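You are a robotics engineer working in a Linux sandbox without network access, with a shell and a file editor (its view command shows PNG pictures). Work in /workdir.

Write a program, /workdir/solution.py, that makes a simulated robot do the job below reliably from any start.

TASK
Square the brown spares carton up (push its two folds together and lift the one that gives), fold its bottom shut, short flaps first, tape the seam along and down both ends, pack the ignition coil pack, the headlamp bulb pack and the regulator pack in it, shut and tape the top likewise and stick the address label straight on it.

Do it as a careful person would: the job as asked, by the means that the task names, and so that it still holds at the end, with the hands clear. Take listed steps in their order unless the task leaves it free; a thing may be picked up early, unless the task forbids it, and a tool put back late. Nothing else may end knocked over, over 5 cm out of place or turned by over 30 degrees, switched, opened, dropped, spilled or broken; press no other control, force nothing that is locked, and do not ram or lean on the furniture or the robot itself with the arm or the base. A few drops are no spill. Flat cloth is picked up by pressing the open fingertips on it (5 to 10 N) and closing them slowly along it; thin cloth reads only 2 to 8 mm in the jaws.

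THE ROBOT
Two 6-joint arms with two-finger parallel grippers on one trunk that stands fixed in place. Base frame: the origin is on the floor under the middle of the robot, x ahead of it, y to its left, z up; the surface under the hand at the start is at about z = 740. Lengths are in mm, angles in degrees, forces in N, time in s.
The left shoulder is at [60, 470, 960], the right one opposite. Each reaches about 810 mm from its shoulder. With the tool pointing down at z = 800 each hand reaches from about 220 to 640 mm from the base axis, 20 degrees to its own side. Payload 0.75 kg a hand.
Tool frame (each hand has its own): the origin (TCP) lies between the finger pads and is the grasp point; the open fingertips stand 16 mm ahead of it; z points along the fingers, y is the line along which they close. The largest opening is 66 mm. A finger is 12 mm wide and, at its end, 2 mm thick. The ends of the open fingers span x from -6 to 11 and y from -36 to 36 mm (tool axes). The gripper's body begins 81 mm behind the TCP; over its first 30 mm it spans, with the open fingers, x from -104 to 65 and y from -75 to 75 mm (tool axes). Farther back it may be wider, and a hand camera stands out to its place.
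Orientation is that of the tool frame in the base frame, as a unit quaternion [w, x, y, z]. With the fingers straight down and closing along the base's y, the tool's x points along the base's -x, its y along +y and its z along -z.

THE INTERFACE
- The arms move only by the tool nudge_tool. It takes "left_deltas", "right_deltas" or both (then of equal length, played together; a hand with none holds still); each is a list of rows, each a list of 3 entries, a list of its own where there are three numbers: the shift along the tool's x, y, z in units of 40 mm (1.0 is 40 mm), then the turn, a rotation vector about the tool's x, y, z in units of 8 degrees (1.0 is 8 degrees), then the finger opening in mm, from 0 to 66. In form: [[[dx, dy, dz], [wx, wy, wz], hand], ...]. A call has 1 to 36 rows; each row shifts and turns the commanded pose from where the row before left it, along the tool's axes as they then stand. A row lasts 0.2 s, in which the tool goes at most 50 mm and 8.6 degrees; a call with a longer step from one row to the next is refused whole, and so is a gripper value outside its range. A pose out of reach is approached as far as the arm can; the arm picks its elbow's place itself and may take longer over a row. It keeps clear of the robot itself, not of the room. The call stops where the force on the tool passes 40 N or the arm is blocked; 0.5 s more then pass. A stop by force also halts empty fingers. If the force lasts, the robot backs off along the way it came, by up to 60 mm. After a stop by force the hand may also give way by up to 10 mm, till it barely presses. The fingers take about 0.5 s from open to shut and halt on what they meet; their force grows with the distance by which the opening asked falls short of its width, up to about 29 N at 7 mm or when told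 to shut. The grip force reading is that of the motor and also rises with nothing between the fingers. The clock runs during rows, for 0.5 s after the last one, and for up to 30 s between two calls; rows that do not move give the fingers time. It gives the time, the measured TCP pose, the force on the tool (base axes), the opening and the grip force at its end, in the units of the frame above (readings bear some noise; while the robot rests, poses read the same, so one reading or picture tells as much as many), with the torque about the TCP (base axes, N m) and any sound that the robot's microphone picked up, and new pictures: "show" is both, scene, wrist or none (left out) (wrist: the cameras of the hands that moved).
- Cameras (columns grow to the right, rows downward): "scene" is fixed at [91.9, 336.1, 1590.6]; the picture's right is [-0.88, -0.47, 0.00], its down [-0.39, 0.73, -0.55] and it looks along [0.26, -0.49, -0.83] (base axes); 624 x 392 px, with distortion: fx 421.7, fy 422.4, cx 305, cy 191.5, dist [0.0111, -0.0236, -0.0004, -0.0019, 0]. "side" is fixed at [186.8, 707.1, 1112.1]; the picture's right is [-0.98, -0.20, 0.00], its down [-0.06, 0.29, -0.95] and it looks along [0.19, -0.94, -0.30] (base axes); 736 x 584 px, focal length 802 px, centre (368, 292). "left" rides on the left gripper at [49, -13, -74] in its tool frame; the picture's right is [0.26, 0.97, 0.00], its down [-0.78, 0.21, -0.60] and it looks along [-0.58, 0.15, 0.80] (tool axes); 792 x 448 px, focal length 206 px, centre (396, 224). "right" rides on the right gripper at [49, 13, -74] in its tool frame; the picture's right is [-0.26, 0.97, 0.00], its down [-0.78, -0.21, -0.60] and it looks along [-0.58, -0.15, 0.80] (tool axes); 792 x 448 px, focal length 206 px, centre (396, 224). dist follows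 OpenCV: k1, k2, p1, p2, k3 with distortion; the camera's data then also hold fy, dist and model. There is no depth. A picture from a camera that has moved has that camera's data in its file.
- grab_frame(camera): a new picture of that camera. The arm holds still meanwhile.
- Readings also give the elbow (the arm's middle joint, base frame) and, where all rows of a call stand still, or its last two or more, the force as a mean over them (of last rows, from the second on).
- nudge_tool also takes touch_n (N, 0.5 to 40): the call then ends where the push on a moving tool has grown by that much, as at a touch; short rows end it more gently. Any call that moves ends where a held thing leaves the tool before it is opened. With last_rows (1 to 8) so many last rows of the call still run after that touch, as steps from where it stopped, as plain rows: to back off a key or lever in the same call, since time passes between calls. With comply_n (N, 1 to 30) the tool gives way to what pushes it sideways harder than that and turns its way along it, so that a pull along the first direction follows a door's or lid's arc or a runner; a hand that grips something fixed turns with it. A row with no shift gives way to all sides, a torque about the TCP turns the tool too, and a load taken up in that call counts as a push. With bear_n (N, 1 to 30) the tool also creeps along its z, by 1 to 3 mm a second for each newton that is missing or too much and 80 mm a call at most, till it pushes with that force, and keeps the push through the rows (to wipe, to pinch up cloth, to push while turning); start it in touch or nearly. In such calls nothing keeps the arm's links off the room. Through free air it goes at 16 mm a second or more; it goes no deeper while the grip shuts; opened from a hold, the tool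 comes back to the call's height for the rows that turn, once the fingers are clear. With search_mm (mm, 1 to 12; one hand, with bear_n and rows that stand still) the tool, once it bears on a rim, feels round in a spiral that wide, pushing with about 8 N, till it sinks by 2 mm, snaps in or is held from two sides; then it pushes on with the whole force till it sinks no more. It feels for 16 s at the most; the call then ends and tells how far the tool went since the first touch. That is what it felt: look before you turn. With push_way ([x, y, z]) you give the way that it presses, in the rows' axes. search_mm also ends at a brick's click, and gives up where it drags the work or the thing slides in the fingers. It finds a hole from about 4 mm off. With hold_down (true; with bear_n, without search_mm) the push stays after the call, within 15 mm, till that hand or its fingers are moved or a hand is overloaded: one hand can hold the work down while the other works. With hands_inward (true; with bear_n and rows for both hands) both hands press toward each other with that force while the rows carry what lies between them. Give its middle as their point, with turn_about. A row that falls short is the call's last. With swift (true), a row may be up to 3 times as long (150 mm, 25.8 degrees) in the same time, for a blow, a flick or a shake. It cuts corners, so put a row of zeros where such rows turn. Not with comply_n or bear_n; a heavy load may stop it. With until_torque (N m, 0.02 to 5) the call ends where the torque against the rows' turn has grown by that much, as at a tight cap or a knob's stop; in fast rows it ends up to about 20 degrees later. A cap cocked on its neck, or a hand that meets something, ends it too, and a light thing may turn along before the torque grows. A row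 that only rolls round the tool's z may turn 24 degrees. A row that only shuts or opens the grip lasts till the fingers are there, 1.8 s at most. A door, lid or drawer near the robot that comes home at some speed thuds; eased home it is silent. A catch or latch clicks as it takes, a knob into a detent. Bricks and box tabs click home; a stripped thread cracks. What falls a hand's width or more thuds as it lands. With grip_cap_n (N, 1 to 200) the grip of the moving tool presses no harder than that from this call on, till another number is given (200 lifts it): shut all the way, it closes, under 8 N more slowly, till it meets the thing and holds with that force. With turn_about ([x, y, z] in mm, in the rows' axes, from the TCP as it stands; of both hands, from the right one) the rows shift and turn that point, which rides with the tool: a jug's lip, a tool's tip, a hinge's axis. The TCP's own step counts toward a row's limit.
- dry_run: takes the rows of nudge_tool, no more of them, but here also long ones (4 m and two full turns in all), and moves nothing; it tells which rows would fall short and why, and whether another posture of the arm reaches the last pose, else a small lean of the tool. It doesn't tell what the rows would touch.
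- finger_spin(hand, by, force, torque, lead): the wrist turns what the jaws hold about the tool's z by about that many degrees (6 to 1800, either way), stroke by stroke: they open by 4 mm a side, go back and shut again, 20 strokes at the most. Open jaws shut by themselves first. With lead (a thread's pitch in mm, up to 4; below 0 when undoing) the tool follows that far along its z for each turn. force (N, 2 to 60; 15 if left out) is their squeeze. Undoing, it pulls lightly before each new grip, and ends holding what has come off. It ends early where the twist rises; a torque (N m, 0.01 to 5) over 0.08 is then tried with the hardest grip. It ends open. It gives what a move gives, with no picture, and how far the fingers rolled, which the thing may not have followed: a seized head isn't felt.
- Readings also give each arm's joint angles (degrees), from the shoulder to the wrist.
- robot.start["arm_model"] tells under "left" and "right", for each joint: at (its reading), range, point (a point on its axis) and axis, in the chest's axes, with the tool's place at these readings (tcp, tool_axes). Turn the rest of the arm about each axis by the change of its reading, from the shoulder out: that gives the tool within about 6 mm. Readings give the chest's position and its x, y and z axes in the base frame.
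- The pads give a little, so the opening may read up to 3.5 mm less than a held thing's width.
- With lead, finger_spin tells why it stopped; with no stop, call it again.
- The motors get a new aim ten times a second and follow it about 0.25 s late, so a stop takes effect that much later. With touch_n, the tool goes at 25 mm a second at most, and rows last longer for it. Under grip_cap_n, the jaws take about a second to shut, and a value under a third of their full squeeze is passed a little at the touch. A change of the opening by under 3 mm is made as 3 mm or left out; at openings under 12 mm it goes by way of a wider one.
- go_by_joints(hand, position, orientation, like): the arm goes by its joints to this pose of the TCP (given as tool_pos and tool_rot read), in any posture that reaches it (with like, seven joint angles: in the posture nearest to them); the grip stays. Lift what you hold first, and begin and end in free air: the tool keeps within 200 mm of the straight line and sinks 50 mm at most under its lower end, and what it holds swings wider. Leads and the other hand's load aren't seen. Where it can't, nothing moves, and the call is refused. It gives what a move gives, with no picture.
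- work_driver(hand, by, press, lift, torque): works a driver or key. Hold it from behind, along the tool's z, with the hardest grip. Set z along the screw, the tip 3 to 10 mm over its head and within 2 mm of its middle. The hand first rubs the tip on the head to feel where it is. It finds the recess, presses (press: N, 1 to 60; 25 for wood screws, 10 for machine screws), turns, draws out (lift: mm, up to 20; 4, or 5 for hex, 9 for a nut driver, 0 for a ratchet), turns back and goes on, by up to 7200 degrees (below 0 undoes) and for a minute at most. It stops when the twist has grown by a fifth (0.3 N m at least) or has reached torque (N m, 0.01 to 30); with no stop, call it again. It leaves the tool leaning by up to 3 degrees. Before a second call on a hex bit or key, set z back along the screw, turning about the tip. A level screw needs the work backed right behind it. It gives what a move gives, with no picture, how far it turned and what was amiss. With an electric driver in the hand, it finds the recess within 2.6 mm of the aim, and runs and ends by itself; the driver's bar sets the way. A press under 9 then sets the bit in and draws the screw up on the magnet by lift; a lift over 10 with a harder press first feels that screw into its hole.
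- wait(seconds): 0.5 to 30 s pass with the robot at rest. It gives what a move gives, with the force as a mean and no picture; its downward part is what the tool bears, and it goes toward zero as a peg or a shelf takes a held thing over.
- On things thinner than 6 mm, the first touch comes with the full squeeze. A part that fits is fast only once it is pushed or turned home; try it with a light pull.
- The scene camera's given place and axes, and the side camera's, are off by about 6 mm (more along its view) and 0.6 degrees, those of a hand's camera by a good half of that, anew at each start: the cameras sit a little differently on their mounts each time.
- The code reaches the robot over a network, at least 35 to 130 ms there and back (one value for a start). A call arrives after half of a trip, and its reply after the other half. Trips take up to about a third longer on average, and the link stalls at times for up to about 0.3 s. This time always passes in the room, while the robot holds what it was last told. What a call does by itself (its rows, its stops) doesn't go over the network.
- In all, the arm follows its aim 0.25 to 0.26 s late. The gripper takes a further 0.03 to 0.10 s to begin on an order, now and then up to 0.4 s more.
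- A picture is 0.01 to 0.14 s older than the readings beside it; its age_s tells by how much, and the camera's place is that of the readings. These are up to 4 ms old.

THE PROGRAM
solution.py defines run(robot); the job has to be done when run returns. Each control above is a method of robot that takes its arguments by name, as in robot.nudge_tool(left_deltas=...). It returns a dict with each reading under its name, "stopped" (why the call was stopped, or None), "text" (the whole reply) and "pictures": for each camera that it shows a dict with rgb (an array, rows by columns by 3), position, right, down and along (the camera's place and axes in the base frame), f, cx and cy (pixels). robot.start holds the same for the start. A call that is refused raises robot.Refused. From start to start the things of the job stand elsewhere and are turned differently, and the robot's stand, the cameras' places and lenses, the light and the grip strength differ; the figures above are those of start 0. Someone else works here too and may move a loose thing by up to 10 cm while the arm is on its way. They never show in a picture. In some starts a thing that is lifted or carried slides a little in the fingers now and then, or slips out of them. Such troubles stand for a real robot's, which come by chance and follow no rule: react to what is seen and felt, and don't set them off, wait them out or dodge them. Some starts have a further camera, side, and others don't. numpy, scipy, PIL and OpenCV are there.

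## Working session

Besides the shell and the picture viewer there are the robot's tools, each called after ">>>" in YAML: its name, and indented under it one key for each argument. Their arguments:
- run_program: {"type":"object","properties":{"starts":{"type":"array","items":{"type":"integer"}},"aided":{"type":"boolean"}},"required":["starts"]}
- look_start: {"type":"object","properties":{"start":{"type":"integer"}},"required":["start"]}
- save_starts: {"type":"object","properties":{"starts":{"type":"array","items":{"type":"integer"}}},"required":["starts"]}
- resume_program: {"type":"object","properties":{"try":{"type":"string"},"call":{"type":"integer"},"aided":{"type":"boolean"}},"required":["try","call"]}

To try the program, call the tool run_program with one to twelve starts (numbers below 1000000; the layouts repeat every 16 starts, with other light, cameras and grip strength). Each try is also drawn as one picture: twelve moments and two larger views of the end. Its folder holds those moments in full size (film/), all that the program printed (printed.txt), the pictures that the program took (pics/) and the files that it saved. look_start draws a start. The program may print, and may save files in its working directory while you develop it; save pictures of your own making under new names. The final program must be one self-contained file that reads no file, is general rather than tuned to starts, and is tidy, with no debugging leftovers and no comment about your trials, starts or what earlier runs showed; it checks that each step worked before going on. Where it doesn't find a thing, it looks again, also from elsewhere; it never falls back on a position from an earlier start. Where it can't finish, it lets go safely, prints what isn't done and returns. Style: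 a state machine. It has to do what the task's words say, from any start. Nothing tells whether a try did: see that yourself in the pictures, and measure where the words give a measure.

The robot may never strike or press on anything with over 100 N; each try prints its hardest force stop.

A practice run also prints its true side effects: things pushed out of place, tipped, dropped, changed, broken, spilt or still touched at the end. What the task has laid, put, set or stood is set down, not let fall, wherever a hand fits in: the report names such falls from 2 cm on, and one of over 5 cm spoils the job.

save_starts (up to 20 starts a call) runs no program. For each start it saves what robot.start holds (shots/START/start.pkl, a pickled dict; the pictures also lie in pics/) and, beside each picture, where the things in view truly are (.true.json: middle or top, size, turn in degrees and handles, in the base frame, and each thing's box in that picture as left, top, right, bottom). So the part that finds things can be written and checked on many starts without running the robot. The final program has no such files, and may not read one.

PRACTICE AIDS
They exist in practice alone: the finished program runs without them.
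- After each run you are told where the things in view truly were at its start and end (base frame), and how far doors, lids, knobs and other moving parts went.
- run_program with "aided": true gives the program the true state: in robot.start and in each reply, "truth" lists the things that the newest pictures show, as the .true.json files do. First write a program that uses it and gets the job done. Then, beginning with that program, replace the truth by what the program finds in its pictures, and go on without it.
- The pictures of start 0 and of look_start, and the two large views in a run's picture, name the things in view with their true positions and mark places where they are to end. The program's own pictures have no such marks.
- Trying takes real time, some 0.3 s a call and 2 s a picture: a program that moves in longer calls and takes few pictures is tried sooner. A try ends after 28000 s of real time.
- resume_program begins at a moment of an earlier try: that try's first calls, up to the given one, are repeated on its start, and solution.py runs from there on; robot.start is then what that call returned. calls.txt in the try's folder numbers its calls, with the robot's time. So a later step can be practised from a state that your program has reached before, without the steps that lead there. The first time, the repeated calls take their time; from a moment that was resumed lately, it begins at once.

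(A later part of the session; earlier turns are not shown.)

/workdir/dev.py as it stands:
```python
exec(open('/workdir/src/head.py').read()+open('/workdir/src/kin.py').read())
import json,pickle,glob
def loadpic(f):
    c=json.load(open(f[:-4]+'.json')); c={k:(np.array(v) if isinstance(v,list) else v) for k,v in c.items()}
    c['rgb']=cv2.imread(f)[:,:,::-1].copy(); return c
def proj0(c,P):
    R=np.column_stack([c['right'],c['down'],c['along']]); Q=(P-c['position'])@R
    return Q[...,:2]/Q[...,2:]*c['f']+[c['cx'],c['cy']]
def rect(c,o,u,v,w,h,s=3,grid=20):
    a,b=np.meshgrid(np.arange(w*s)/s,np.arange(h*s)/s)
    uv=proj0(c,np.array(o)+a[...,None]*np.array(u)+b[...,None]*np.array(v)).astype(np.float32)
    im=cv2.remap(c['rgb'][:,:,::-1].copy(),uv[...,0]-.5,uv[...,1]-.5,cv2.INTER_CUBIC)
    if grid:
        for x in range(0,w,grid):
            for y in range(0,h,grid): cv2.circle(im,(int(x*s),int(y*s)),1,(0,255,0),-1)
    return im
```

```bash
cd /workdir; for f in sq tu up fl hd gun tr hook46 e1 e2; do echo "#### $f"; cat exp/$f.py; done; echo; cat src/arms0.py
```

```text
#### sq
O=np.zeros(3)
def tilted(d,th,roll):
    t=np.radians(th); z=unit(d)*np.sin(t)-Z*np.cos(t); return frame(z,unit(d)*np.cos(t)+Z*np.sin(t))@rz(np.radians(roll))
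def tip(p,R): return np.array(p,float)-R[:,2]*16,R
def tipof(P): return P[0]+P[1][:,2]*16
def opened(A): return A.truth['carton left wall']['now'] if 'carton left wall' in A.truth else 180-A.truth['carton back wall']['now']
def outer(p,d,tilt,roll,g=66,F=None):
    R=tilted(d,tilt,roll); return (p-R@V(0,g/2*np.sign(R[:,1]@-d),16),R,g,F)
def square(A,over=95):
    A.pic('scene'); t=A.truth['carton']; c=V(*t['centre'][:2],740); u=rz(np.radians(t['yaw']))@X
    Lf=c-u*110; Rf=c+u*260; A.verbose=False
    L=lambda p,F=None,g=0,tilt=25:outer(p,u,tilt,90,g,F); R=lambda p,F=None,g=66,tilt=17:outer(p,-u,tilt,-90,g,F)
    A.play({'left':[w+(0,) for w in A.arc('left',*L(Lf-u*12+Z*60)[:2],flip=False)],'right':A.arc('right',*R(Rf+u*15+Z*60)[:2],flip=False)})
    A.both([L(Lf-u*12+Z*14)],[R(Rf+u*15+Z*14)],step=15)
    A.both([L(Lf-u*12+Z*2,-Z*5)],[R(Rf+u*15+Z*2,-Z*5)],step=3,free=False)
    tab=[A.err(h)[2]+2 for h in SIDE]; Lf=Lf+Z*(tab[0]+1); Rf=Rf+Z*(tab[1]+9.5)
    A.both([L(Lf-u*12,O),L(Lf)],[R(Rf+u*15,O),R(Rf)],step=3,free=False)
    A.both([L(Lf,u*6)],[R(Rf,-u*6)],free=False)
    A.by('right',Z*25,step=3,free=False)
    for n in (14,17,20,23,26):
        A.both([(None,None,None,u*n)],[(None,None,None,-u*n)],free=False); A.pic('scene'); print(n,opened(A))
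        if opened(A)>4: break
    A.verbose=True
    def fold(th): t=np.radians(th); return Rf-Z*5+150*(u*(np.cos(t)-1)+Z*np.sin(t))
    def sh(th): return np.clip((th-25)/55,0,1)
    for a,b,f in ((11,20,12),(20,30,9),(30,45,8),(45,60,7),(60,80,6),(80,over,6)):
        T=np.linspace(a,b,10)[1:]
        def F(t): d=fold(t)-Lf; return unit(d)*f
        A.both([L(Lf+u*100*sh(t),F(t)*[1,1,0]-Z,0,25+18*sh(t)) for t in T],[R(fold(t)+u*100*sh(t),-F(t)) for t in T],free=False); A.see(f's{b}','wall','carton'); A.pic('side',f'd{b}')
    A.both([(None,None,None,O)],[(A.goal['right'][0]+u*30,None,None,O)],step=5,free=False); A.see('s5','wall','carton')
    A.by('right',u*30+Z*60,step=10); A.see('s6','wall','carton'); A.pic('side','d6')
#### tu
def overbend(A,hinge,u,top=145):
    R=lambda p,F=None,g=66,tilt=17:outer(p,-u,tilt,-90,g,F)
    def fold(th,r=150): t=np.radians(th); return hinge+r*(u*np.cos(t)+Z*np.sin(t))
    def F(t): return unit(hinge-u*(50+(t-94)*1.8)-fold(t))*9
    A.both([(None,None,None,O)],[R(fold(94),F(94))],free=False)
    A.by('left',-u*10,free=False); A.path('left',[(A.goal['left'][0]-u*20+Z*150,),(V(380,200,1000),tilted(u,10,90))])
    A.path('right',[R(fold(t),F(t)) for t in np.linspace(94,top,20)],free=False); A.see('ob','wall','carton')
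    A.path('right',[R(fold(t),F(t)*.3) for t in np.linspace(top,92,14)]+[R(fold(80,165),O),R(fold(75,230))],free=False)
def palm(p,d,r,T=55,F=None):
    t=np.radians(T); R=frame(d*np.sin(t)-r*np.cos(t),-r); return (p-R[:,2]*16-R[:,0]*-5,R,0,F)
def tumble(A,c,u,half,sense,pivot,goal,u2=None,squeeze=5,r0=-45):
    """c: middle of the walls; half: (back,fore,down,up) extents in the turning plane; sense +1: top goes away from the robot"""
    u2=u if u2 is None else u2
    def ax(k):
        w=unit(u*(1-k)+u2*k); return w,np.cross(Z,w)*sense
    def at(k,out,F):
        w,f=ax(k); a=k*np.pi/2; e1=f*np.cos(a)-Z*np.sin(a); e2=f*np.sin(a)+Z*np.cos(a)
        low=max(-(e1*s+e2*t)[2] for s in(-half[0],half[1]) for t in(-half[2],half[3]))
        m=c+(goal-c)*(3*k*k-2*k**3); m[2]=740+low+10*np.sin(2*a); p=m+e1*pivot[0]+e2*pivot[1]
        b=a+np.radians(r0); r=f*np.sin(b)+Z*np.cos(b)
        return [palm(p-w*s*(113.5+out),w*s,r,F=w*s*F) for s in(1,-1)]
    def run(ks,out,F,**k):
        w=[at(q,out,F) for q in ks]; return A.both([a for a,b in w],[b for a,b in w],**k)
    l,r=at(0,30,0)
    plan=[at(k,0,0) for k in np.linspace(0,1,21)]
    for i,(h,v,s) in enumerate((('left',l,1),('right',r,-1))):
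        A.grip(h,0,1); A.reach(h,v[0]+Z*170-u*s*40,v[1],A.branch(h,[w[i] for w in plan]))
    run([0],30,0); run([0],0,0,step=8,free=False); run([0],0,squeeze,free=False); box(A,'t0')
    run(np.linspace(0,.5,11)[1:],0,squeeze,free=False); box(A,'t1')
    run(np.linspace(.5,1,11)[1:],0,squeeze,free=False); box(A,'t2')
    l,r=at(1,30,0); A.both([l,(l[0]+Z*60-u2*30,)],[r,(r[0]+Z*60+u2*30,)],step=10); box(A,'t3')
#### up
def slerp(A,B,k): return A@rv(logR(A.T@B)*k)
def standpath(c,B,x,tilt=15,deep=-52,n=20):
    l,w,h=B.T; p=w*155.3+h*(deep-126); e=c+h*126-w*78.5; out=[]
    for k in np.linspace(0,1,n):
        T=rv(np.cross(Z,h)*90*k); t=np.radians(tilt*np.interp(k,(.7,1),(1,0)))
        out.append(tip(e+h*(x-78.5-e[0])*min(1,k*2.2)+Z*4*np.sin(np.pi*k)+T@p,T@frame(h*np.cos(t)-w*np.sin(t),l)))
    return out
def stand(A,c,B,x):
    h='right'; P=standpath(c,B,x); p,R=P[0]
    A.grip(h,50); A.swing(h,p-R[:,2]*120+Z*110,R,flip=False); A.path(h,[(p-R[:,2]*110,),(p-B[:,2]*100+Z*6,)])
    A.move(h,p,step=15); A.grip(h,0,grip_cap_n=20)
    A.play({h:P},free=False); A.move(h,A.pose(h)[0]+Z*2,free=False)
def drag(A,c,goal,yaw,h='right'):
    p,R=A.goal[h]; out=[]
    for k in np.linspace(0,1,12)[1:]:
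        T=rz(np.radians(yaw*k)); out.append(tip(c+(goal-c)*[k,k,0]+T@(tipof((p,R))-c),T@slerp(R,frame(-Z,R[:,0]),k)))
    A.path(h,out,free=False)
#### fl
def spin(A,c,B,goal,yaw):
    h='right'; l,w,_=B.T; p,R=tip(c+w*76.8+Z*70,frame(-Z,l))
    A.swing(h,p+Z*85,R,flip=False); A.grip(h,40); A.move(h,p,step=15); A.grip(h,0,grip_cap_n=20)
    drag(A,c,goal,yaw); A.grip(h,30); A.by(h,Z*85)

def shut(A,c,l,zh,T=55,first=0):
    """l: unit vector to the right-hand end; zh: height of the long flaps' creases"""
    def hand(s,along,lat,up,rho=0,g=66,at=0,F=O,az=0,T=T):
        """along: from the middle, lat: inward from this hand's long crease; at: -1 outer tip, 0 middle, 1 inner tip"""
        e=l*s; n=np.cross(e,Z); R=rz(np.radians(az))@tilted(-e,T,0)@rz(np.radians(-rho)); p=V(*c[:2],zh)+e*along+n*(lat-76.8)+Z*up
        return tip(p+R[:,1]*at*g/2,R@rz(np.pi*(s<0)))+(g,e*F[0]+n*F[1]+Z*F[2])
    def two(ws,**k): return A.both([hand(-1,*w) for w in ws],[hand(1,*w) for w in ws],**k)
    def short(a,r=50,off=5):
        t=np.radians(a); return (111.7-r*np.sin(t)+off*np.cos(t),76.8,-3.5+r*np.cos(t)+off*np.sin(t),0,66,0,-V(np.cos(t),0,np.sin(t))*min(4,1+a/25))
    def long(a,r=54,off=5):
        t=np.radians(a); return r*np.sin(t)-off*np.cos(t),r*np.cos(t)+off*np.sin(t),V(0,np.cos(t),-np.sin(t))*min(6,1+a/14)
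    if first<=0:
        A.grip(('left','right'),66)
        A.play({h:A.over(h,*hand(s,170,76.8,110)[:2],zh+100,flip=False) for h,s in(('left',-1),('right',1))})
        two([(140,76.8,48)])
        two([short(a) for a in np.linspace(0,95,14)],free=False); box(A,'f1')
        for h,s in(('left',-1),('right',1)):
            A.path(h,[hand(s,*short(70)),hand(s,*short(45)[:3]),hand(s,120,76.8,75),hand(s,160,76.8,100),hand(s,160,42,90,20,66,1),hand(s,95,42,55,20,66,1),hand(s,80,58,48,20,66,1)],step=15,free=False)
            A.path(h,[hand(s,72,58,20,20,66,1,-Z*2),hand(s,64,58,-2,20,66,1,-Z*4)],step=6,free=False)
        h='right'
        A.path(h,[hand(1,64,58+(r-20)/12,-2,r,66,1,V(0,(r-20)/20,-4)) for r in np.linspace(20,70,11)],free=False); box(A,'f2')
    h='right'
    A.path(h,[hand(1,34,39,44,r,g,-1,V(0,2.5,-2)) for r,g in zip(np.linspace(70,-30,16),np.interp(np.linspace(0,1,16),(0,.3),(66,40)))],free=False)
    A.path(h,[hand(1,34+(a-40)*.8,*long(a)[:2],np.interp(a,(40,70),(-30,0)),np.interp(a,(40,60),(40,0)),-1,long(a)[2]) for a in np.linspace(40,90,11)]+[hand(1,78,*long(90)[:2],0,0,0,-Z*6)],free=False); box(A,'f3')
    h='left'
    A.path(h,[hand(-1,80,48,25,20,66,1),hand(-1,160,42,90,20,66,1)],step=15,free=False)
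    A.path(h,[hand(-1,140,-10,100,0,66,1,O,25,50),hand(-1,-10,-35,95,0,66,1,O,54,45),hand(-1,-25,-25,56,0,66,1,O,54,45)])
    A.path(h,[hand(-1,-25,*long(a,56,7)[:2],0,66,1,long(a)[2]*.7,54,45) for a in np.linspace(0,90,16)],free=False); box(A,'f4')
    A.path(h,[hand(-1,-25,96,7,0,66,1,-Z*4,54,45),hand(-1,-25,96,4,0,66,1,-Z*10,54,45)],step=6,free=False); box(A,'f5')
    A.path('right',[hand(1,78,54,30,0,0),hand(1,140,54,100,0,0)],free=False); box(A,'f6')
#### hd
def mkhand(c,l,zh,T=55):
    def hand(s,along,lat,up,rho=0,g=66,at=0,F=O,az=0,T=T):
        e=l*s; n=np.cross(e,Z); R=rz(np.radians(az))@tilted(-e,T,0)@rz(np.radians(-rho)); p=V(*c[:2],zh)+e*along+n*(lat-76.8)+Z*up
        return tip(p+R[:,1]*at*g/2,R@rz(np.pi*(s<0)))+(g,e*F[0]+n*F[1]+Z*F[2])
    return hand
def long(a,r=54,off=5):
    t=np.radians(a); return r*np.sin(t)-off*np.cos(t),r*np.cos(t)+off*np.sin(t),V(0,np.cos(t),-np.sin(t))*min(6,1+a/14)
#### gun
PHI=np.radians(55)
TG=frame(V(np.sin(PHI),0,-np.cos(PHI)),V(-1,0,0))   # tool axes in gun frame
def gunpose(roller,travel,lean):
    t=unit(travel); l=np.radians(lean)
    a=-(Z*np.cos(l)+t*np.sin(l)); b=-t*np.cos(l)+Z*np.sin(l); G=np.column_stack([a,b,np.cross(a,b)])
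    return np.array(roller,float)+G@V(-221,38,-6),G@TG
def pickgun(A,hp,yaw):
    h='right'; G=rz(np.radians(yaw)); P=V(hp[0],hp[1],763)+G[:,0]*10; R=G@TG
    A.go(h,P+[0,0,110],R,True); A.move(h,P+[0,0,40],g=50); A.move(h,P,step=8)
    A.move(h,A.cmd[h][0]+P-A.pose(h)[0])
    A.grip(h,0,5); A.by(h,[0,0,150],step=10)
def gunsee(A,name):
    c,B,th=box(A,name)
    for n,t in A.truth.items():
        if 'tape' in n or 'gun' in n: print('   ',n,{k:v for k,v in t.items() if k not in('name','box')})
    return c,B
def inhand(A,h='right'):
    """gun axes and roller in the tool frame, from truth"""
    t=A.truth['red tape gun']; p,R=A.pose(h); d=unit(V(*t['centre'])-t['handles'][0]); G0=R@TG.T
    G=Rot.align_vectors([d,G0[:,1]],[unit(V(93.4,17,0)),Y],weights=[100,1])[0].as_matrix(); ro=V(*t['centre'])+G@V(137.6,-55,0)
    print('   roller',ro,'in tool',R.T@(ro-p),'turn',logR(R.T@G@TG)); return R.T@G,R.T@(ro-p)
def gunat(held,roller,travel,lean,F=O):
    t=unit(travel); l=np.radians(lean); a=-(Z*np.cos(l)+t*np.sin(l)); b=-t*np.cos(l)+Z*np.sin(l); R=np.column_stack([a,b,np.cross(a,b)])@held[0].T
    return roller-R@held[1],R,None,np.r_[F,np.cross(R@held[1]/1000,F)]
#### tr
def parts(th):
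    c,s=np.cos(th),np.sin(th); d=V(c,s,0); n=V(s,-c,0)
    W={'front':-75*d-1.75*Y,'back':75*d+1.75*Y,'left':-110*X-1.75*n,'right':110*X+1.75*n}; P={}
    for k,w in W.items():
        P['carton' if k=='front' else f'carton {k} wall']=w; h=50.5 if k in('front','back') else 47
        P[f'carton {k} top flap']=w+Z*h; P[f'carton {k} bottom flap']=w-Z*h
    return P
def truthbox(T):
    """centre, axes (length: to right wall, width: to back wall, height: to top), wall angle"""
    th=[t['now'] if 'back' not in n else 180-t['now'] for n,t in T.items() if n.endswith('wall')]; th=np.radians(th[0] if th else 90)
    P=parts(th); a=[];b=[]
    for n,t in T.items():
        if n in P: a.append(P[n]); b.append(t['pivot'] if 'flap' in n else t['centre'])
    a=np.array(a);b=np.array(b,float); best=None
    for sg in (1,-1):
        aa=a*[1,1,sg]; R,e=Rot.align_vectors(b-b.mean(0),aa-aa.mean(0))[:2]
        if best is None or e<best[0]-1e-6: best=(e,R.as_matrix()*[1,1,sg],b.mean(0)-R.apply(aa.mean(0)))
    return best[2],best[1],np.degrees(th)
def box(A,name=None,quiet=False):
    T={}
    for cam in ('side','scene'): A.pic(cam,name and name+cam[1]); T.update(A.truth)
    A.truth=T; c,R,th=truthbox(T)
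    if not quiet: print('BOX',name,c,'l',np.round(R[:,0],2).tolist(),'h',np.round(R[:,2],2).tolist(),'th',round(th,1)); A.tell('flap')
    return c,R,th
#### hook46
def mkhand(c,l,zh,T=55):
    def hand(s,along,lat,up,rho=0,g=66,at=0,F=O,az=0,T=T):
        e=l*s; n=np.cross(e,Z); R=rz(np.radians(az))@tilted(-e,T,0)@rz(np.radians(-rho)); p=V(*c[:2],zh)+e*along+n*(lat-76.8)+Z*up
        return tip(p+R[:,1]*at*g/2,R@rz(np.pi*(s<0)))+(g,e*F[0]+n*F[1]+Z*F[2])
    return hand
def long(a,r=54,off=5):
    t=np.radians(a); return r*np.sin(t)-off*np.cos(t),r*np.cos(t)+off*np.sin(t),V(0,np.cos(t),-np.sin(t))*min(6,1+a/14)
def run(robot):
    A=Arms(robot); h='right'
    c,B,th=box(A,'b'); hand=mkhand(c,B[:,0],c[2]+50.5)
    A.path(h,[hand(1,78,*long(a)[:2],0,0,0,long(a)[2]*(a-50)/40) for a in(90,70,50)]+[hand(1,90,30,90,0,0)],free=False)
    H=lambda lat,up,F=O:hand(1,25,lat,up+6,RHO,66,-np.sign(RHO),F,80,30)
    A.play({h:[w+(66,) for w in A.over(h,*H(30,80)[:2],c[2]+95,flip=False)]})
    c,B,th=box(A,'f1'); hand=mkhand(c,B[:,0],c[2]+50.5)
    A.path(h,[H(30,55)]); A.path(h,[H(*long(a,47,4)[:2],V(0,0,-7*(a-50)/40)) for a in np.linspace(50,90,8)]+[H(48,3,-Z*13)],free=False)
    c,B,th=box(A,'f2'); hand=mkhand(c,B[:,0],c[2]+50.5)
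    L=lambda lat,up,F=O:hand(-1,-25,lat,up,0,66,1,F,54,58)
    A.path('left',[L(-20,60)])
    for a0,a1 in((0,20),(20,45),(45,65),(65,90)):
        W=[(*long(a,57,6)[:2],V(0,np.cos(np.radians(a)),-np.sin(np.radians(a)))*np.interp(a,(0,12),(0,6))) for a in np.linspace(a0,a1,6)]
        A.both([L(*w) for w in W],[H(48,3,V(0,w[2][1]*.8,-13)) for w in W],free=False); box(A,f'a{a1}')
RHO=90
#### e1
def run(robot):
    A=Arms(robot); c,B,th=box(A,'b'); l=B[:,0]; zh=c[2]+50.5; hand=mkhand(c,l,zh); h='right'
    A.both([hand(-1,110,76.8,60),hand(-1,160,76.8,110)],[hand(1,110,76.8,60),hand(1,140,76.8,120)],free=False); box(A,'f0')
    n=np.cross(l,Z)
    def P(inn,up,g,F=O):
        R=tilted(n,12,180); R=R if True else R
        return tip(V(*c[:2],zh-3.5)+l*(111.7-inn+g/2)+n*12+Z*up,R)+(g,F)
    print(n,ik(h,*P(40,60,50)[:2]))
    A.play({h:A.over(h,*P(40,70,50)[:2],zh+60,flip=False)}); A.path(h,[P(40,40,50)])
    A.path(h,[P(40,0,50,-Z*4)],step=6,free=False); box(A,'f1')
    A.path(h,[P(40,-25,46,-Z*5)],step=5,free=False); box(A,'f2')
    for g in(30,18,8,0):
        A.path(h,[P(g-4,-32,g,-Z*3)]*4,step=3,free=False); box(A,f'g{g}')
    A.path(h,[P(30,-32,40)]*3,free=False); A.path(h,[P(36,90,46)],step=10,free=False); box(A,'f3')
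#### e2
def run(robot):
    A=Arms(robot); A.verbose=False; rng=np.random.default_rng(int(robot.start['left_tool_pos'][0]*10)); D=[]
    for i in range(50):
        paths={}
        for h in SIDE:
            for _ in range(1000):
                if i%3==0:
                    p=V(rng.uniform(300,520),SIDE[h]*rng.uniform(170,420),rng.uniform(900,1080)); R=rv(rng.uniform(-1,1,3)*[35,35,50])@frame(-Z,-X)
                else:
                    s=rng.choice([4,10,30]); p=A.cmd[h][0]+rng.normal(size=3)*s; R=rv(rng.normal(size=3)*s/6)@A.cmd[h][1]
                if p[2]<890 or abs(p[1])<160: continue
                w=A.line(h,[(p,R)],rng.choice([8,25]) if i%3 else 30,6); Q=[ik(h,*a) for a in w]
                if min(margin(q) for q in Q)>8 and min(q[4] for q in Q)>20: break
            paths[h]=w
        c0=dict(A.cmd)
        A.play(paths)
        D.append(dict(c0=c0,paths=paths,now={a:b for a,b in A.now.items() if a!='pictures'}))
        if i%10==9: D[-1]['wait']={a:b for a,b in robot.wait(seconds=2).items() if a!='pictures'}
    pickle.dump((dict((a,b) for a,b in robot.start.items() if a!='pictures'),D),open('fr.pkl','wb'))

def I(v): return ' '.join(str(int(round(x))) for x in v)
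PLAY=V(.33,.55,.5,.3,.2,.35); SAG=V(0,.15,.15,0,0,0)
HULL=np.array([[0,36,16],[0,-36,16],[20,75,-81],[20,-75,-81],[-20,75,-81],[-20,-75,-81],[65,13,-74],[65,-13,-74],[-104,30,-90],[-104,-30,-90],[-115,0,-130],[0,0,-200]])
def lowest(p,R): return p[2]+(HULL@R[2]).min()
class Arms:
    def __init__(s,robot):
        s.robot=robot; s.now=robot.start; s.verbose=True; s.truth={}
        s.cmd={h:s.pose(h) for h in SIDE}; s.goal=dict(s.cmd); s.way={h:np.zeros(6) for h in SIDE}; s.trust={h:1. for h in SIDE}; s.push={h:np.zeros(6) for h in SIDE}
        s.gap={h:66 if s.now[h+'_finger_gap']>60 else (0 if s.now[h+'_grasp_force']>3 or s.now[h+'_finger_gap']<3 else s.now[h+'_finger_gap']) for h in SIDE}
        s.mem={}; s.states={}
        if s.now['t']>0:
            import glob
            best=(9,None,None)
            for f in sorted(glob.glob('/workdir/runs/*/states.pkl'))[::-1]:
                try: d=pickle.load(open(f,'rb'))
                except Exception: continue
                for k in d:
                    e=abs(k[0]-s.now['t'])+np.abs(np.array(k[1:])-(s.now['left_tool_pos']+s.now['right_tool_pos'])).max()
                    if e<best[0]: best=(e,f,d[k])
            print('resumed',best[:2]); s.__dict__.update(pickle.loads(best[2]))
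    def keep(s):
        s.states[(s.now['t'],*s.now['left_tool_pos'],*s.now['right_tool_pos'])]=pickle.dumps({k:getattr(s,k) for k in('cmd','goal','way','trust','push','gap','mem')}); pickle.dump(s.states,open('states.pkl','wb'))
    def pose(s,h): return np.array(s.now[h+'_tool_pos']),q2R(s.now[h+'_tool_rot'])
    def joints(s,h): return np.delete(s.now[h+'_joint angles'],2)
    def force(s,h): return np.array(s.now[h+'_force'])
    def err(s,h): return s.pose(h)[0]-s.goal[h][0]
    def carried(s,h,R):
        w,at=s.mem.get('load'+h,(0,np.zeros(3))); return np.r_[Z*w,np.cross(R@at/1000,Z*w)]
    def aims(s,h,path):
        q=ikn(h,*s.pose(h),s.joints(h)); way=s.way[h]; out=[]
        for j,w in enumerate(path):
            n=ikn(h,w[0],w[1],q)
            if margin(n)<1: print('!! reach',h,j,len(path),w[0],n); raise RuntimeError('reach')
            way=np.clip(way+(n-q)/.15,-1,1); q=n
            f=w[3] if len(w)>3 else s.push[h]; ft=f+s.carried(h,w[1]); bend=np.degrees(jac(h,q).T@ft/STIFF) if ft.any() else 0
            out.append(fk(h,q+PLAY*way-SAG+bend)+(w[2] if len(w)>2 else None,way,f))
        return out
    def play(s,paths,free=True,**k):
        n=max(len(v) for v in paths.values())
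        paths={h:v+[v[-1]]*(n-len(v)) for h,v in paths.items()}
        aims={h:s.aims(h,v) for h,v in paths.items()}
        for i in range(0,n,36):
            a={}
            for h,v in aims.items():
                p,R=s.cmd[h]; rows=[]
                for w in v[i:i+36]:
                    if w[2] is not None: s.gap[h]=w[2]
                    d=R.T@(w[0]-p); r=logR(R.T@w[1]); d*=min(1,49/(np.linalg.norm(d)+1e-9)); r*=min(1,8.5/(np.linalg.norm(r)+1e-9))
                    rows.append([(d/40).tolist(),(r/8).tolist(),float(s.gap[h])]); p,R=p+R@d,R@rv(r)
                a[h+'_deltas']=rows; s.cmd[h]=(p,R); s.way[h]=w[3]; s.push[h]=w[4]; s.goal[h]=paths[h][min(i+35,n-1)][:2]
            s.now=s.robot.nudge_tool(**a,**k)
            if s.now['stopped']: break
        for h in paths:
            p,R=s.pose(h); e=p-s.goal[h][0]; r=logR(R@s.goal[h][1].T)
            if s.verbose: print(f"{s.now['t']:.1f}",h[0],I(p),'err',I(e),'est',I(s.felt(h)),'g',s.now[h+'_finger_gap'],(s.now['stopped'] or '')[:110])
            if s.now['stopped']:
                s.cmd[h]=s.goal[h]=(p,R); s.trust[h]=1.; s.way[h]=np.zeros(6); s.push[h]=np.zeros(6)
            elif 'bear_n' in k:
                w=unit(s.goal[h][1]@k.get('push_way',Z)); s.cmd[h]=(s.cmd[h][0]+w*(e@w+k['bear_n']/2.5),s.cmd[h][1]); s.goal[h]=(s.goal[h][0]+w*(e@w+k['bear_n']/2.5),s.goal[h][1]); s.trust[h]=1.
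            elif free is True or (free and h in free):
                g=s.trust[h]; s.cmd[h]=(s.cmd[h][0]+g*e*min(1,12/(np.linalg.norm(e)+1e-9)),rv(g*r*min(1,3/(np.linalg.norm(r)+1e-9)))@s.cmd[h][1]); s.trust[h]=max(.35,g*.6)
        if s.verbose:
            for l in s.now['text'].split('\n'):
                if 'sound' in l or 'heard' in l or 'short' in l: print('   >>',l[:200])
        s.keep()
        if 'out of reach' in s.now['text']: raise RuntimeError('short')
        return not s.now['stopped']
    def bear(s,h,way,n,rows=8,**k):
        return s.play({h:[s.goal[h]]*rows},bear_n=n,push_way=(s.goal[h][1].T@unit(way)).tolist(),**k)
    def line(s,h,pts,step=30,ang=6,start=None):
        p0,R0=start or s.goal[h]; f0=s.push[h]; out=[]
        for w in pts:
            p1,R1,g,f1=(tuple(w)+(None,)*3)[:4]
            p1=p0 if p1 is None else np.array(p1,float); R1=R0 if R1 is None else R1; f1=f0 if f1 is None else np.r_[f1,np.zeros(6-len(f1))]
            r=logR(R0.T@R1); n=max(1,int(np.ceil(max(np.linalg.norm(p1-p0)/step,np.linalg.norm(r)/ang,np.linalg.norm(f1-f0)/1.5))))
            out+=[(p0+(p1-p0)*i/n,R0@rv(r*i/n),g,f0+(f1-f0)*i/n) for i in range(1,n+1)]; p0,R0,f0=p1,R1,f1
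        return out
    def felt(s,h):
        q=s.joints(h); q=ikn(h,*s.pose(h),q); d=ikn(h,*s.cmd[h],q)+SAG-PLAY*s.way[h]-q-np.degrees(jac(h,q).T@s.carried(h,s.pose(h)[1])/STIFF)
        return np.linalg.lstsq(jac(h,q)[:3].T/STIFF[:,None],np.radians(d),rcond=None)[0]
    def move(s,h,p,R=None,g=None,step=30,ang=6,**k):
        return s.play({h:s.line(h,[(p,R) if g is None else (p,R,g)],step,ang)},**k)
    def path(s,h,pts,step=30,ang=6,**k): return s.play({h:s.line(h,pts,step,ang)},**k)
    def both(s,l,r,step=30,ang=6,**k): return s.play({'left':s.line('left',l,step,ang),'right':s.line('right',r,step,ang)},**k)
    def arc(s,h,p,R,step=35,ang=6.5,flip=None):
        q0=ikn(h,*s.goal[h],s.joints(h)); q1=ikn(h,p,R,q0) if flip is None else ik(h,p,R,flip); assert q1 is not None,(p,R)
        n=max(2,int(np.abs(q1-q0).max()/9))
        while True:
            w=[fk(h,q0+(q1-q0)*i/n) for i in range(n+1)]
            if max(np.linalg.norm(a[0]-b[0]) for a,b in zip(w,w[1:]))<step and max(np.linalg.norm(logR(a[1].T@b[1])) for a,b in zip(w,w[1:]))<ang: return w[1:]
            n+=1+n//8
    def over(s,h,p,R,floor,flip=None):
        up=lambda p,R:(p+Z*max(0,floor-lowest(p,R)),R); keep=s.goal[h]; first=s.line(h,[up(*keep)])
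        s.goal[h]=first[-1][:2]; mid=[up(*w) for w in s.arc(h,*up(p,R),flip=flip)]; s.goal[h]=keep
        return first+s.line(h,mid+[(p,R)],36,7,start=first[-1][:2])
    def branch(s,h,path):
        best=[]
        for flip in (False,True):
            q=ik(h,*path[0][:2],flip); m=margin(q)
            for w in path[1:]:
                if q is None: break
                n=ikn(h,*w[:2],q); m=min(m,margin(n) if n is None or np.abs(n-q).max()<60 else -50); q=n
            best.append(m)
        if s.verbose: print('branch',h,np.round(best))
        return bool(best[1]>best[0])
    def swing(s,h,p,R,**k): return s.play({h:s.arc(h,p,R,**k)})
    def go(s,h,p,R,flip=False):
        q=ik(h,p,R,flip); s.now=s.robot.go_by_joints(hand=h,position=list(map(float,p)),orientation=list(map(float,R2q(R))),like=np.insert(q,2,0).tolist()); s.cmd[h]=s.pose(h); s.goal[h]=(np.array(p,float),R); s.trust[h]=1.; s.way[h]=np.zeros(6); s.keep()
        if s.verbose: print(f"{s.now['t']:.1f} go",h[0],s.pose(h)[0]-p,s.joints(h),q,s.now['stopped'])
    def reach(s,h,p,R,flip):
        if (s.joints(h)[4]<0)==flip: s.swing(h,p,R,flip=flip)
        else: s.go(h,p,R,flip)
    def grip(s,h,g,n=1,**k):
        hs=[h] if isinstance(h,str) else h
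        for h in hs: s.gap[h]=g
        s.now=s.robot.nudge_tool(**{h+'_deltas':[[[0,0,0],[0,0,0],float(g)]]*n for h in hs},**k); s.keep()
        if s.verbose: print(f"{s.now['t']:.1f} grip",[(s.now[h+'_finger_gap'],s.now[h+'_grasp_force']) for h in hs],s.now['stopped'] or '')
    def sync(s,h):
        s.cmd[h]=fk(h,ikn(h,*s.pose(h),s.joints(h))+PLAY*s.way[h]-SAG); s.goal[h]=s.pose(h); s.push[h]=np.zeros(6)
    def by(s,h,d,**k): return s.move(h,s.goal[h][0]+d,**k)
    def pic(s,cam,name=None):
        r=s.robot.grab_frame(camera=cam); c=r['pictures'][cam]
        if name: cv2.imwrite(name+'.png',c['rgb'][:,:,::-1]); pickle.dump(dict(c,truth=r.get('truth'),now={a:b for a,b in s.now.items() if a not in('pictures','truth')}),open(name+'.pkl','wb'))
        s.truth={t['name'].replace('brown spares ',''):t for t in r.get('truth',[])}
        return c
    def tell(s,*keys):
        o=[]
        for n,t in s.truth.items():
            if any(k in n for k in keys if k!='carton' or n=='carton') and 'inside' not in n:
                n=n.replace('carton ','').replace('bottom','B').replace('top','T').replace(' flap','')
                o.append(f"{n}:{t['now']:.0f}" if 'now' in t else f"{n}:{t.get('centre',t.get('top'))} yaw {t.get('yaw')} tilt {t.get('tilt')} {t.get('foot_top_z')}")
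        print('   TRUTH','; '.join(sorted(o)))
    def see(s,name,*keys): s.pic('scene',name); s.tell(*(keys or ('wall','carton','flap')))
```

```bash
cd /workdir; cat lay.py; cat t10.py; cat t9.py; cat d1.py; ls runs | tr '\n' ' '; cat crop.py two.py mont.py
```

```text
from dev import *
LAY={}
for s in range(16):
    T={}
    for f in sorted(glob.glob(f'/workdir/shots/{s}/pics/*.true.json')):
        d=json.load(open(f)); d=d if isinstance(d,list) else d.get('things',d)
        for t in d: T[t['name'].replace('brown spares ','')]=t
    LAY[s]=T
if __name__=='__main__':
    print([k for k in LAY[0] if 'flap' not in k and 'wall' not in k]); 
    for s,T in LAY.items():
        g=[t for n,t in T.items() if 'gun' in n or 'tape' in n]
        if s==0: print(g)
        f=lambda n:(I(T[n]['centre'][:2])+'/'+str(round(T[n]['yaw']))) if n in T else '-'
        I=lambda v:','.join(str(round(x)) for x in v)
        print(s,'C',f('carton'),'B',f('small goods board'),'F',f('label feeder'),'L',f('carton leaflet'),'G',[(I(t['centre'][:2]),t['yaw'],t.get('handles') or t.get('handle')) for t in g])
from t9 import *
def qread(d,h): return ikn(h,np.array(d['now'][h+'_tool_pos']),q2R(d['now'][h+'_tool_rot']),np.delete(d['now'][h+'_joint angles'],2))
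def gauge(pl,T):
    a=np.array([pl[n][:2] for n in pl if n!='gun']); b=np.array([tru(T,n)[:2] for n in pl if n!='gun']); A,B=a-a.mean(0),b-b.mean(0)
    th=np.arctan2((A[:,0]*B[:,1]-A[:,1]*B[:,0]).sum(),(A*B).sum()); R=rz(th); t=np.r_[b.mean(0),0]-R@np.r_[a.mean(0),0]; return R,t
if __name__=='__main__':
  for s in(0,5,10):
    T=truth(load(f'runs/060_start{s}/s1.pkl')); ref=None
    for idx in (range(15),(0,2,4,6,14),(1,3,5,7,14),(8,9,10,11,12)):
        rig=Rig(); t0=time.time(); V0=[rig.view('scene',load(f'runs/060_start{s}/s1.pkl'))]; pl={n:spot(V0[0],n)[0] for n in THINGS}; Q={h:[] for h in SIDE}
        for h in SIDE:
            for i in range(15):
                d=load(f'runs/060_start{s}/{h}{i}.pkl'); Q[h].append(qread(d,h))
                if i in idx: V0.append(rig.view(h,d,qread(d,h)))
        pl,sh=rig.calibrate(V0,pl); R,t=gauge(pl,T); tcp=np.array([R@fk(h,q+rig.zeros(h)[:6])[0]+t for h in SIDE for q in Q[h][:14]])
        if ref is None:
            ref=tcp; print(s,'fix',rig.fix[:6],rig.fix[6:18],rig.fix[18:]); print('  shares',[round(float(x),1) for n,x in sh],'tips',rig.left); print('  wood',[round(float(v.wood),2) for v in V0])
            print('  err',{n:(np.r_[(R@np.r_[x[:2],0]+t)[:2],x[2]+np.degrees(np.arctan2(R[1,0],R[0,0]))]-tru(T,n)).round(1).tolist() for n,x in pl.items()},'gauge',t,logR(R))
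            raw=np.array([fk(h,q)[0] for h in SIDE for q in Q[h][:14]]); print('  raw rms',np.sqrt(((raw-ref)**2).reshape(2,14,3).mean(1)).tolist())
        else: print('  ',idx,'rms',np.sqrt(((tcp-ref)**2).reshape(2,14,3).mean(1)).round(1).tolist(),round(time.time()-t0,1))
from pdev import *
from lay import LAY
import sys
def tru(T,name):
    if name=='flat': t=T['carton']; u=rz(np.radians(t['yaw']))@X; return V(*(V(*t['centre'])+75*u)[:2],t['yaw'])
    if name=='gun': t=T['red tape gun']; return V(*(V(*t['centre'])+rz(np.radians(t['yaw']))@V(37,9.6,0))[:2],t['yaw'])
    if name=='label': t=T['address label']; return V(*t['centre'][:2],t['yaw']+90)
    t=T[[n for n,k in NAME.items() if k==name][0]]; return V(*t['centre'][:2],t['yaw']+(90 if t['size'][0]<t['size'][1] else 0))
if __name__=='__main__':
  ims=[]
  for s in range(16):
    v=View(load(f'shots/{s}/start.pkl')['pictures']['scene']); row=[]; S=None; t0=time.time()
    for name in THINGS:
        x,sh=spot(v,name); m=THINGS[name](x); S=m if S is None else S+m
        try: e=x-tru(LAY[s],name); e[2]=(e[2]+90)%180-90; row.append(f'{name}:{e[0]:.0f},{e[1]:.0f},{e[2]:.0f}({sh:.2f})')
        except KeyError: row.append(f'{name}:[{x[0]:.0f},{x[1]:.0f},{x[2]:.0f}]({sh:.2f})')
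    print(s,*row,round(time.time()-t0,1)); ims.append(draw(v,v.outline(S,3),None,1))
  show(ims,4,.64)
from t9 import *
rng=np.random.default_rng(0); pic=load('runs/060_start5/left2.pkl'); rig=Rig(); v=View(pic)
lays=[{n:(tru(LAY[s],n) if n!='gun' else V(490,-520,12)) for n in THINGS} for s in(0,5,10,4)]
SH=[sum((THINGS[n](x) for n,x in list(l.items())[1:]),THINGS['flat'](l['flat'])) for l in lays]
def info(h,q,S):
    v.p,v.R=rig.camera(h,q); o=v.outline(S,10)
    if o is None: return np.zeros((12,12)),0
    u=o['uv']; ok=o['rim']&((u[:,1]<155)|((np.abs(u[:,0]-396)<55)&(u[:,1]<300))); P=S.points(o['box'],o['local'])[ok]; n=o['n'][ok]; b=6 if h=='left' else 18
    J=np.column_stack([((v.project(P,*rig.camera(h,q,np.eye(30)[b+j]*.01))-u[ok])*n).sum(1)/.01 for j in range(12)])
    return J.T@J/max(1,ok.sum()/25),ok.sum()
for h in SIDE:
    s=SIDE[h]; C=[]
    while len(C)<260:
        p=V(rng.integers(28,45)*10,rng.integers(0,30)*10 if s>0 else rng.integers(-52,-24)*10,rng.integers(90,101)*10); az=int(rng.integers(-11,3)*10 if s>0 else rng.integers(-3,13)*10); t=int(rng.integers(0,11)*5); ro=int(180+rng.integers(-8,9)*10)
        R=tilted(heading(az),t,ro); q=ik(h,p,R)
        if margin(q)>15 and lowest(p,R)>875 and q[4]>20 and abs(q[3])<70: I_=[info(h,q,S) for S in SH]; C.append(((p,az,t,ro),q,[i[0] for i in I_],min(i[1] for i in I_)))
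    C=[c for c in C if c[3]>40]
    jobs=[ik(h,V(380,-100,900) if s>0 else V(400,-250,880),tilted(heading(a),t,r)) for a,t,r in(((-50,45,180),(-85,50,180),(-90,30,90)) if s>0 else((40,55,180),(130,25,0),(0,12,180),(90,60,180)))]
    JJ=[np.c_[jac(h,q)[:3]*1000*np.pi/180,np.zeros((3,6))] for q in jobs if q is not None]
    H=[np.diag(1/Rig.SPREAD[6:18]**2)+np.diag([0]*6+[1.,1,.5,0,0,0]) for S in SH]; print(h,len(C),len(JJ))
    for k in range(5):
        cost=lambda c:np.mean([np.trace(J@np.linalg.inv(a+b)@J.T) for J in JJ for a,b in zip(H,c[2])])
        c=min(C,key=cost); print(c[0],c[1].round(),c[3],round(cost(c)**.5,2)); H=[a+b for a,b in zip(H,c[2])]; C=[d for d in C if d is not c]
def blocked(h,q,eye,P):
    p,R,E,W=fk(h,q,True); S=V(60,470*SIDE[h],960); k=np.linspace(0,1,7)[:,None]
    balls=np.vstack([S+(E-S)*k,E+(W-E)*k,W+(p-W)*k]); r=np.r_[[45]*14,45,60,95,100,85,55,40]; d=P-eye; d/=norm(d,axis=1)[:,None]
    return (norm(np.cross(d[:,None],balls-eye),axis=2)<r).any(1).mean()
P=np.stack(np.meshgrid(np.arange(280,620,40.),np.arange(-620,320,40.),[760]),-1).reshape(-1,3)
for sh in((-42,128,75),(-70,140,60),(-60,120,90)): print(sh,fk('left',V(0,sh[0],sh[1],0,sh[2],0),True)[::2],lowest(*fk('left',V(0,sh[0],sh[1],0,sh[2],0))))
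for s in range(16):
    eye=V(*load(f'shots/{s}/start.pkl')['pictures']['scene']['position'])
    print(s,*[[round(100*blocked(h,V(a,-42,128,0,75,0),eye,P)) for a in(-70,-35,0,35,70)] for h in SIDE])
002_start0 003_start3 004_start0 005_start0 006_start0 007_start0 008_start0 009_start0 010_start0 011_start0 012_start0 013_start0 013_start5 014_start0 015_start0 016_start0 017_start0 017_start16 018_start0 019_start0 020_start0 021_start0 022_start0 023_start0 024_start0 025_start0 026_start0 027_start0 028_start0 029_start0 030_start0 031_start0 032_start0 033_start0 034_start0 035_start0 036_start0 037_start0 038_start0 039_start0 040_start0 041_start0 042_start0 043_start0 044_start0 045_start0 046_start0 047_start0 048_start0 049_start0 050_start0 051_start0 052_start0 053_start0 054_start0 055_start0 056_start0 057_start0 058_start0 059_start0 060_start0 060_start10 060_start5 061_start0 import sys,cv2,numpy as np,glob
# crop.py ncol scale x0 y0 x1 y1 files(in the last run)... -> v/m.png ; name:r rotates 180
d=sorted(glob.glob('/workdir/runs/*'))[-1]
nc,s=int(sys.argv[1]),float(sys.argv[2]); x0,y0,x1,y1=map(int,sys.argv[3:7]); ims=[]
for n in sys.argv[7:]:
    f=n.split(':')[0]; i=cv2.imread(f if f.endswith('png') else d+'/'+f+'.png')
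    if i is None: continue
    i=i[y0:y1,x0:x1]
    if n.endswith(':r'): i=i[::-1,::-1]
    i=cv2.resize(i,None,fx=s,fy=s,interpolation=cv2.INTER_AREA if s<1 else cv2.INTER_CUBIC); cv2.putText(i,f[-22:],(3,14),0,0.5,(0,255,255),1); ims.append(i)
h=max(i.shape[0] for i in ims); w=max(i.shape[1] for i in ims)
M=np.zeros(((len(ims)+nc-1)//nc*h,nc*w,3),np.uint8)
for k,i in enumerate(ims): M[k//nc*h:k//nc*h+i.shape[0],k%nc*w:k%nc*w+i.shape[1]]=i
cv2.imwrite('/workdir/v/m.png',M)
import sys,cv2,numpy as np,glob
# two.py name... : scene crop + side for each name, one row each
d=sorted(glob.glob('/workdir/runs/*'))[-1]; rows=[]
for n in sys.argv[1:]:
    a=cv2.imread(f'{d}/{n}c.png'); b=cv2.imread(f'{d}/{n}i.png')
    if a is None: continue
    a=cv2.resize(a[0:280,170:450],None,fx=1.5,fy=1.5,interpolation=cv2.INTER_CUBIC); b=b[:420,150:600]; r=np.hstack([a,b]); cv2.putText(r,n,(3,14),0,.5,(0,255,255),1); rows.append(r)
if len(rows)%2 and len(rows)>1: rows.append(rows[0]*0)
M=np.vstack([np.hstack(rows[i:i+2]) for i in range(0,len(rows),2)]) if rows else np.zeros((20,20,3),np.uint8)
cv2.imwrite('/workdir/v/m.png',M)
import sys,cv2,numpy as np
# usage: mont.py out ncol scale files...
out,nc,s="v/m.png",int(sys.argv[2]),float(sys.argv[3]); fs=sys.argv[4:]
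ims=[]
for f in fs:
    i=cv2.imread(f)
    if i is None: continue
    i=cv2.resize(i,None,fx=s,fy=s,interpolation=cv2.INTER_AREA if s<1 else cv2.INTER_CUBIC)
    cv2.putText(i,f.split('/')[-1][:-4],(3,14),0,0.5,(0,255,255),1); ims.append(i)
h=max(i.shape[0] for i in ims); w=max(i.shape[1] for i in ims)
nr=(len(ims)+nc-1)//nc; M=np.zeros((nr*h,nc*w,3),np.uint8)
for k,i in enumerate(ims): M[k//nc*h:k//nc*h+i.shape[0],k%nc*w:k%nc*w+i.shape[1]]=i
cv2.imwrite(out,M)
```

```bash
cd /workdir; python3 lay.py | cut -c1-220; ls runs/058_start0 runs/061_start0 | head -80; python3 mont.py m 2 1.0 start0/pics/000_scene.png start0/pics/000_side.png start0/pics/000_left.png start0/pics/000_right.png
```

```text
['carton', 'ignition coil pack', 'carton inside', 'headlamp bulb pack', 'regulator pack', 'address label', 'small goods board', 'label feeder']
[]
0 C 387,-150/-90 B 332,130/-90 F 532,120/-90 L - G []
1 C 440,-147/-103 B 379,210/-84 F 571,181/-94 L - G []
2 C 412,-101/-97 B 392,151/-92 F 614,185/-118 L - G []
3 C 432,-141/-85 B 382,180/-90 F 616,173/-83 L - G []
4 C 420,-65/-81 B 353,256/-104 F 558,204/-111 L - G []
5 C 457,-121/-85 B 391,193/-96 F 608,207/-98 L - G []
6 C 407,-105/-111 B 332,180/-90 F 518,216/-74 L - G []
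7 C 447,-124/-87 B 408,188/-8 F 613,197/-63 L - G []
8 C 386,-200/-93 B 338,172/-97 F 531,87/-115 L - G []
9 C 488,-150/-80 B 383,148/-98 F - L - G [('460,-533', 7.0, [[370.0, -561.0, 769.0]])]
10 C 472,-208/-94 B 389,44/-75 F 593,115/-80 L - G []
11 C 376,-180/-99 B 333,154/-93 F 559,102/-84 L - G []
12 C 426,-217/-80 B 382,109/-87 F 577,101/-76 L - G []
13 C 468,-155/-80 B 380,109/-100 F 593,100/-116 L - G []
14 C 458,-138/-85 B 382,180/-90 F 596,169/-110 L - G []
15 C 453,-147/-97 B 399,201/-115 F 622,143/-108 L - G []
runs/058_start0:
bc.pkl
bc.png
bi.pkl
bi.png
calls.txt
film
film.png
log.txt
pics
printed.txt
r5.pkl
r5.png
r6.pkl
r6.png
solution.py
states.pkl

runs/061_start0:
bc.pkl
bc.png
bi.pkl
bi.png
calls.txt
f0c.pkl
f0c.png
f0i.pkl
f0i.png
f1c.pkl
f1c.png
f1i.pkl
f1i.png
f2c.pkl
f2c.png
f2i.pkl
f2i.png
f3c.pkl
f3c.png
f3i.pkl
f3i.png
film
film.png
g0c.pkl
g0c.png
g0i.pkl
g0i.png
g18c.pkl
g18c.png
g18i.pkl
g18i.png
g30c.pkl
g30c.png
g30i.pkl
g30i.png
g8c.pkl
g8c.png
g8i.pkl
g8i.png
log.txt
pics
printed.txt
solution.py
states.pkl
```

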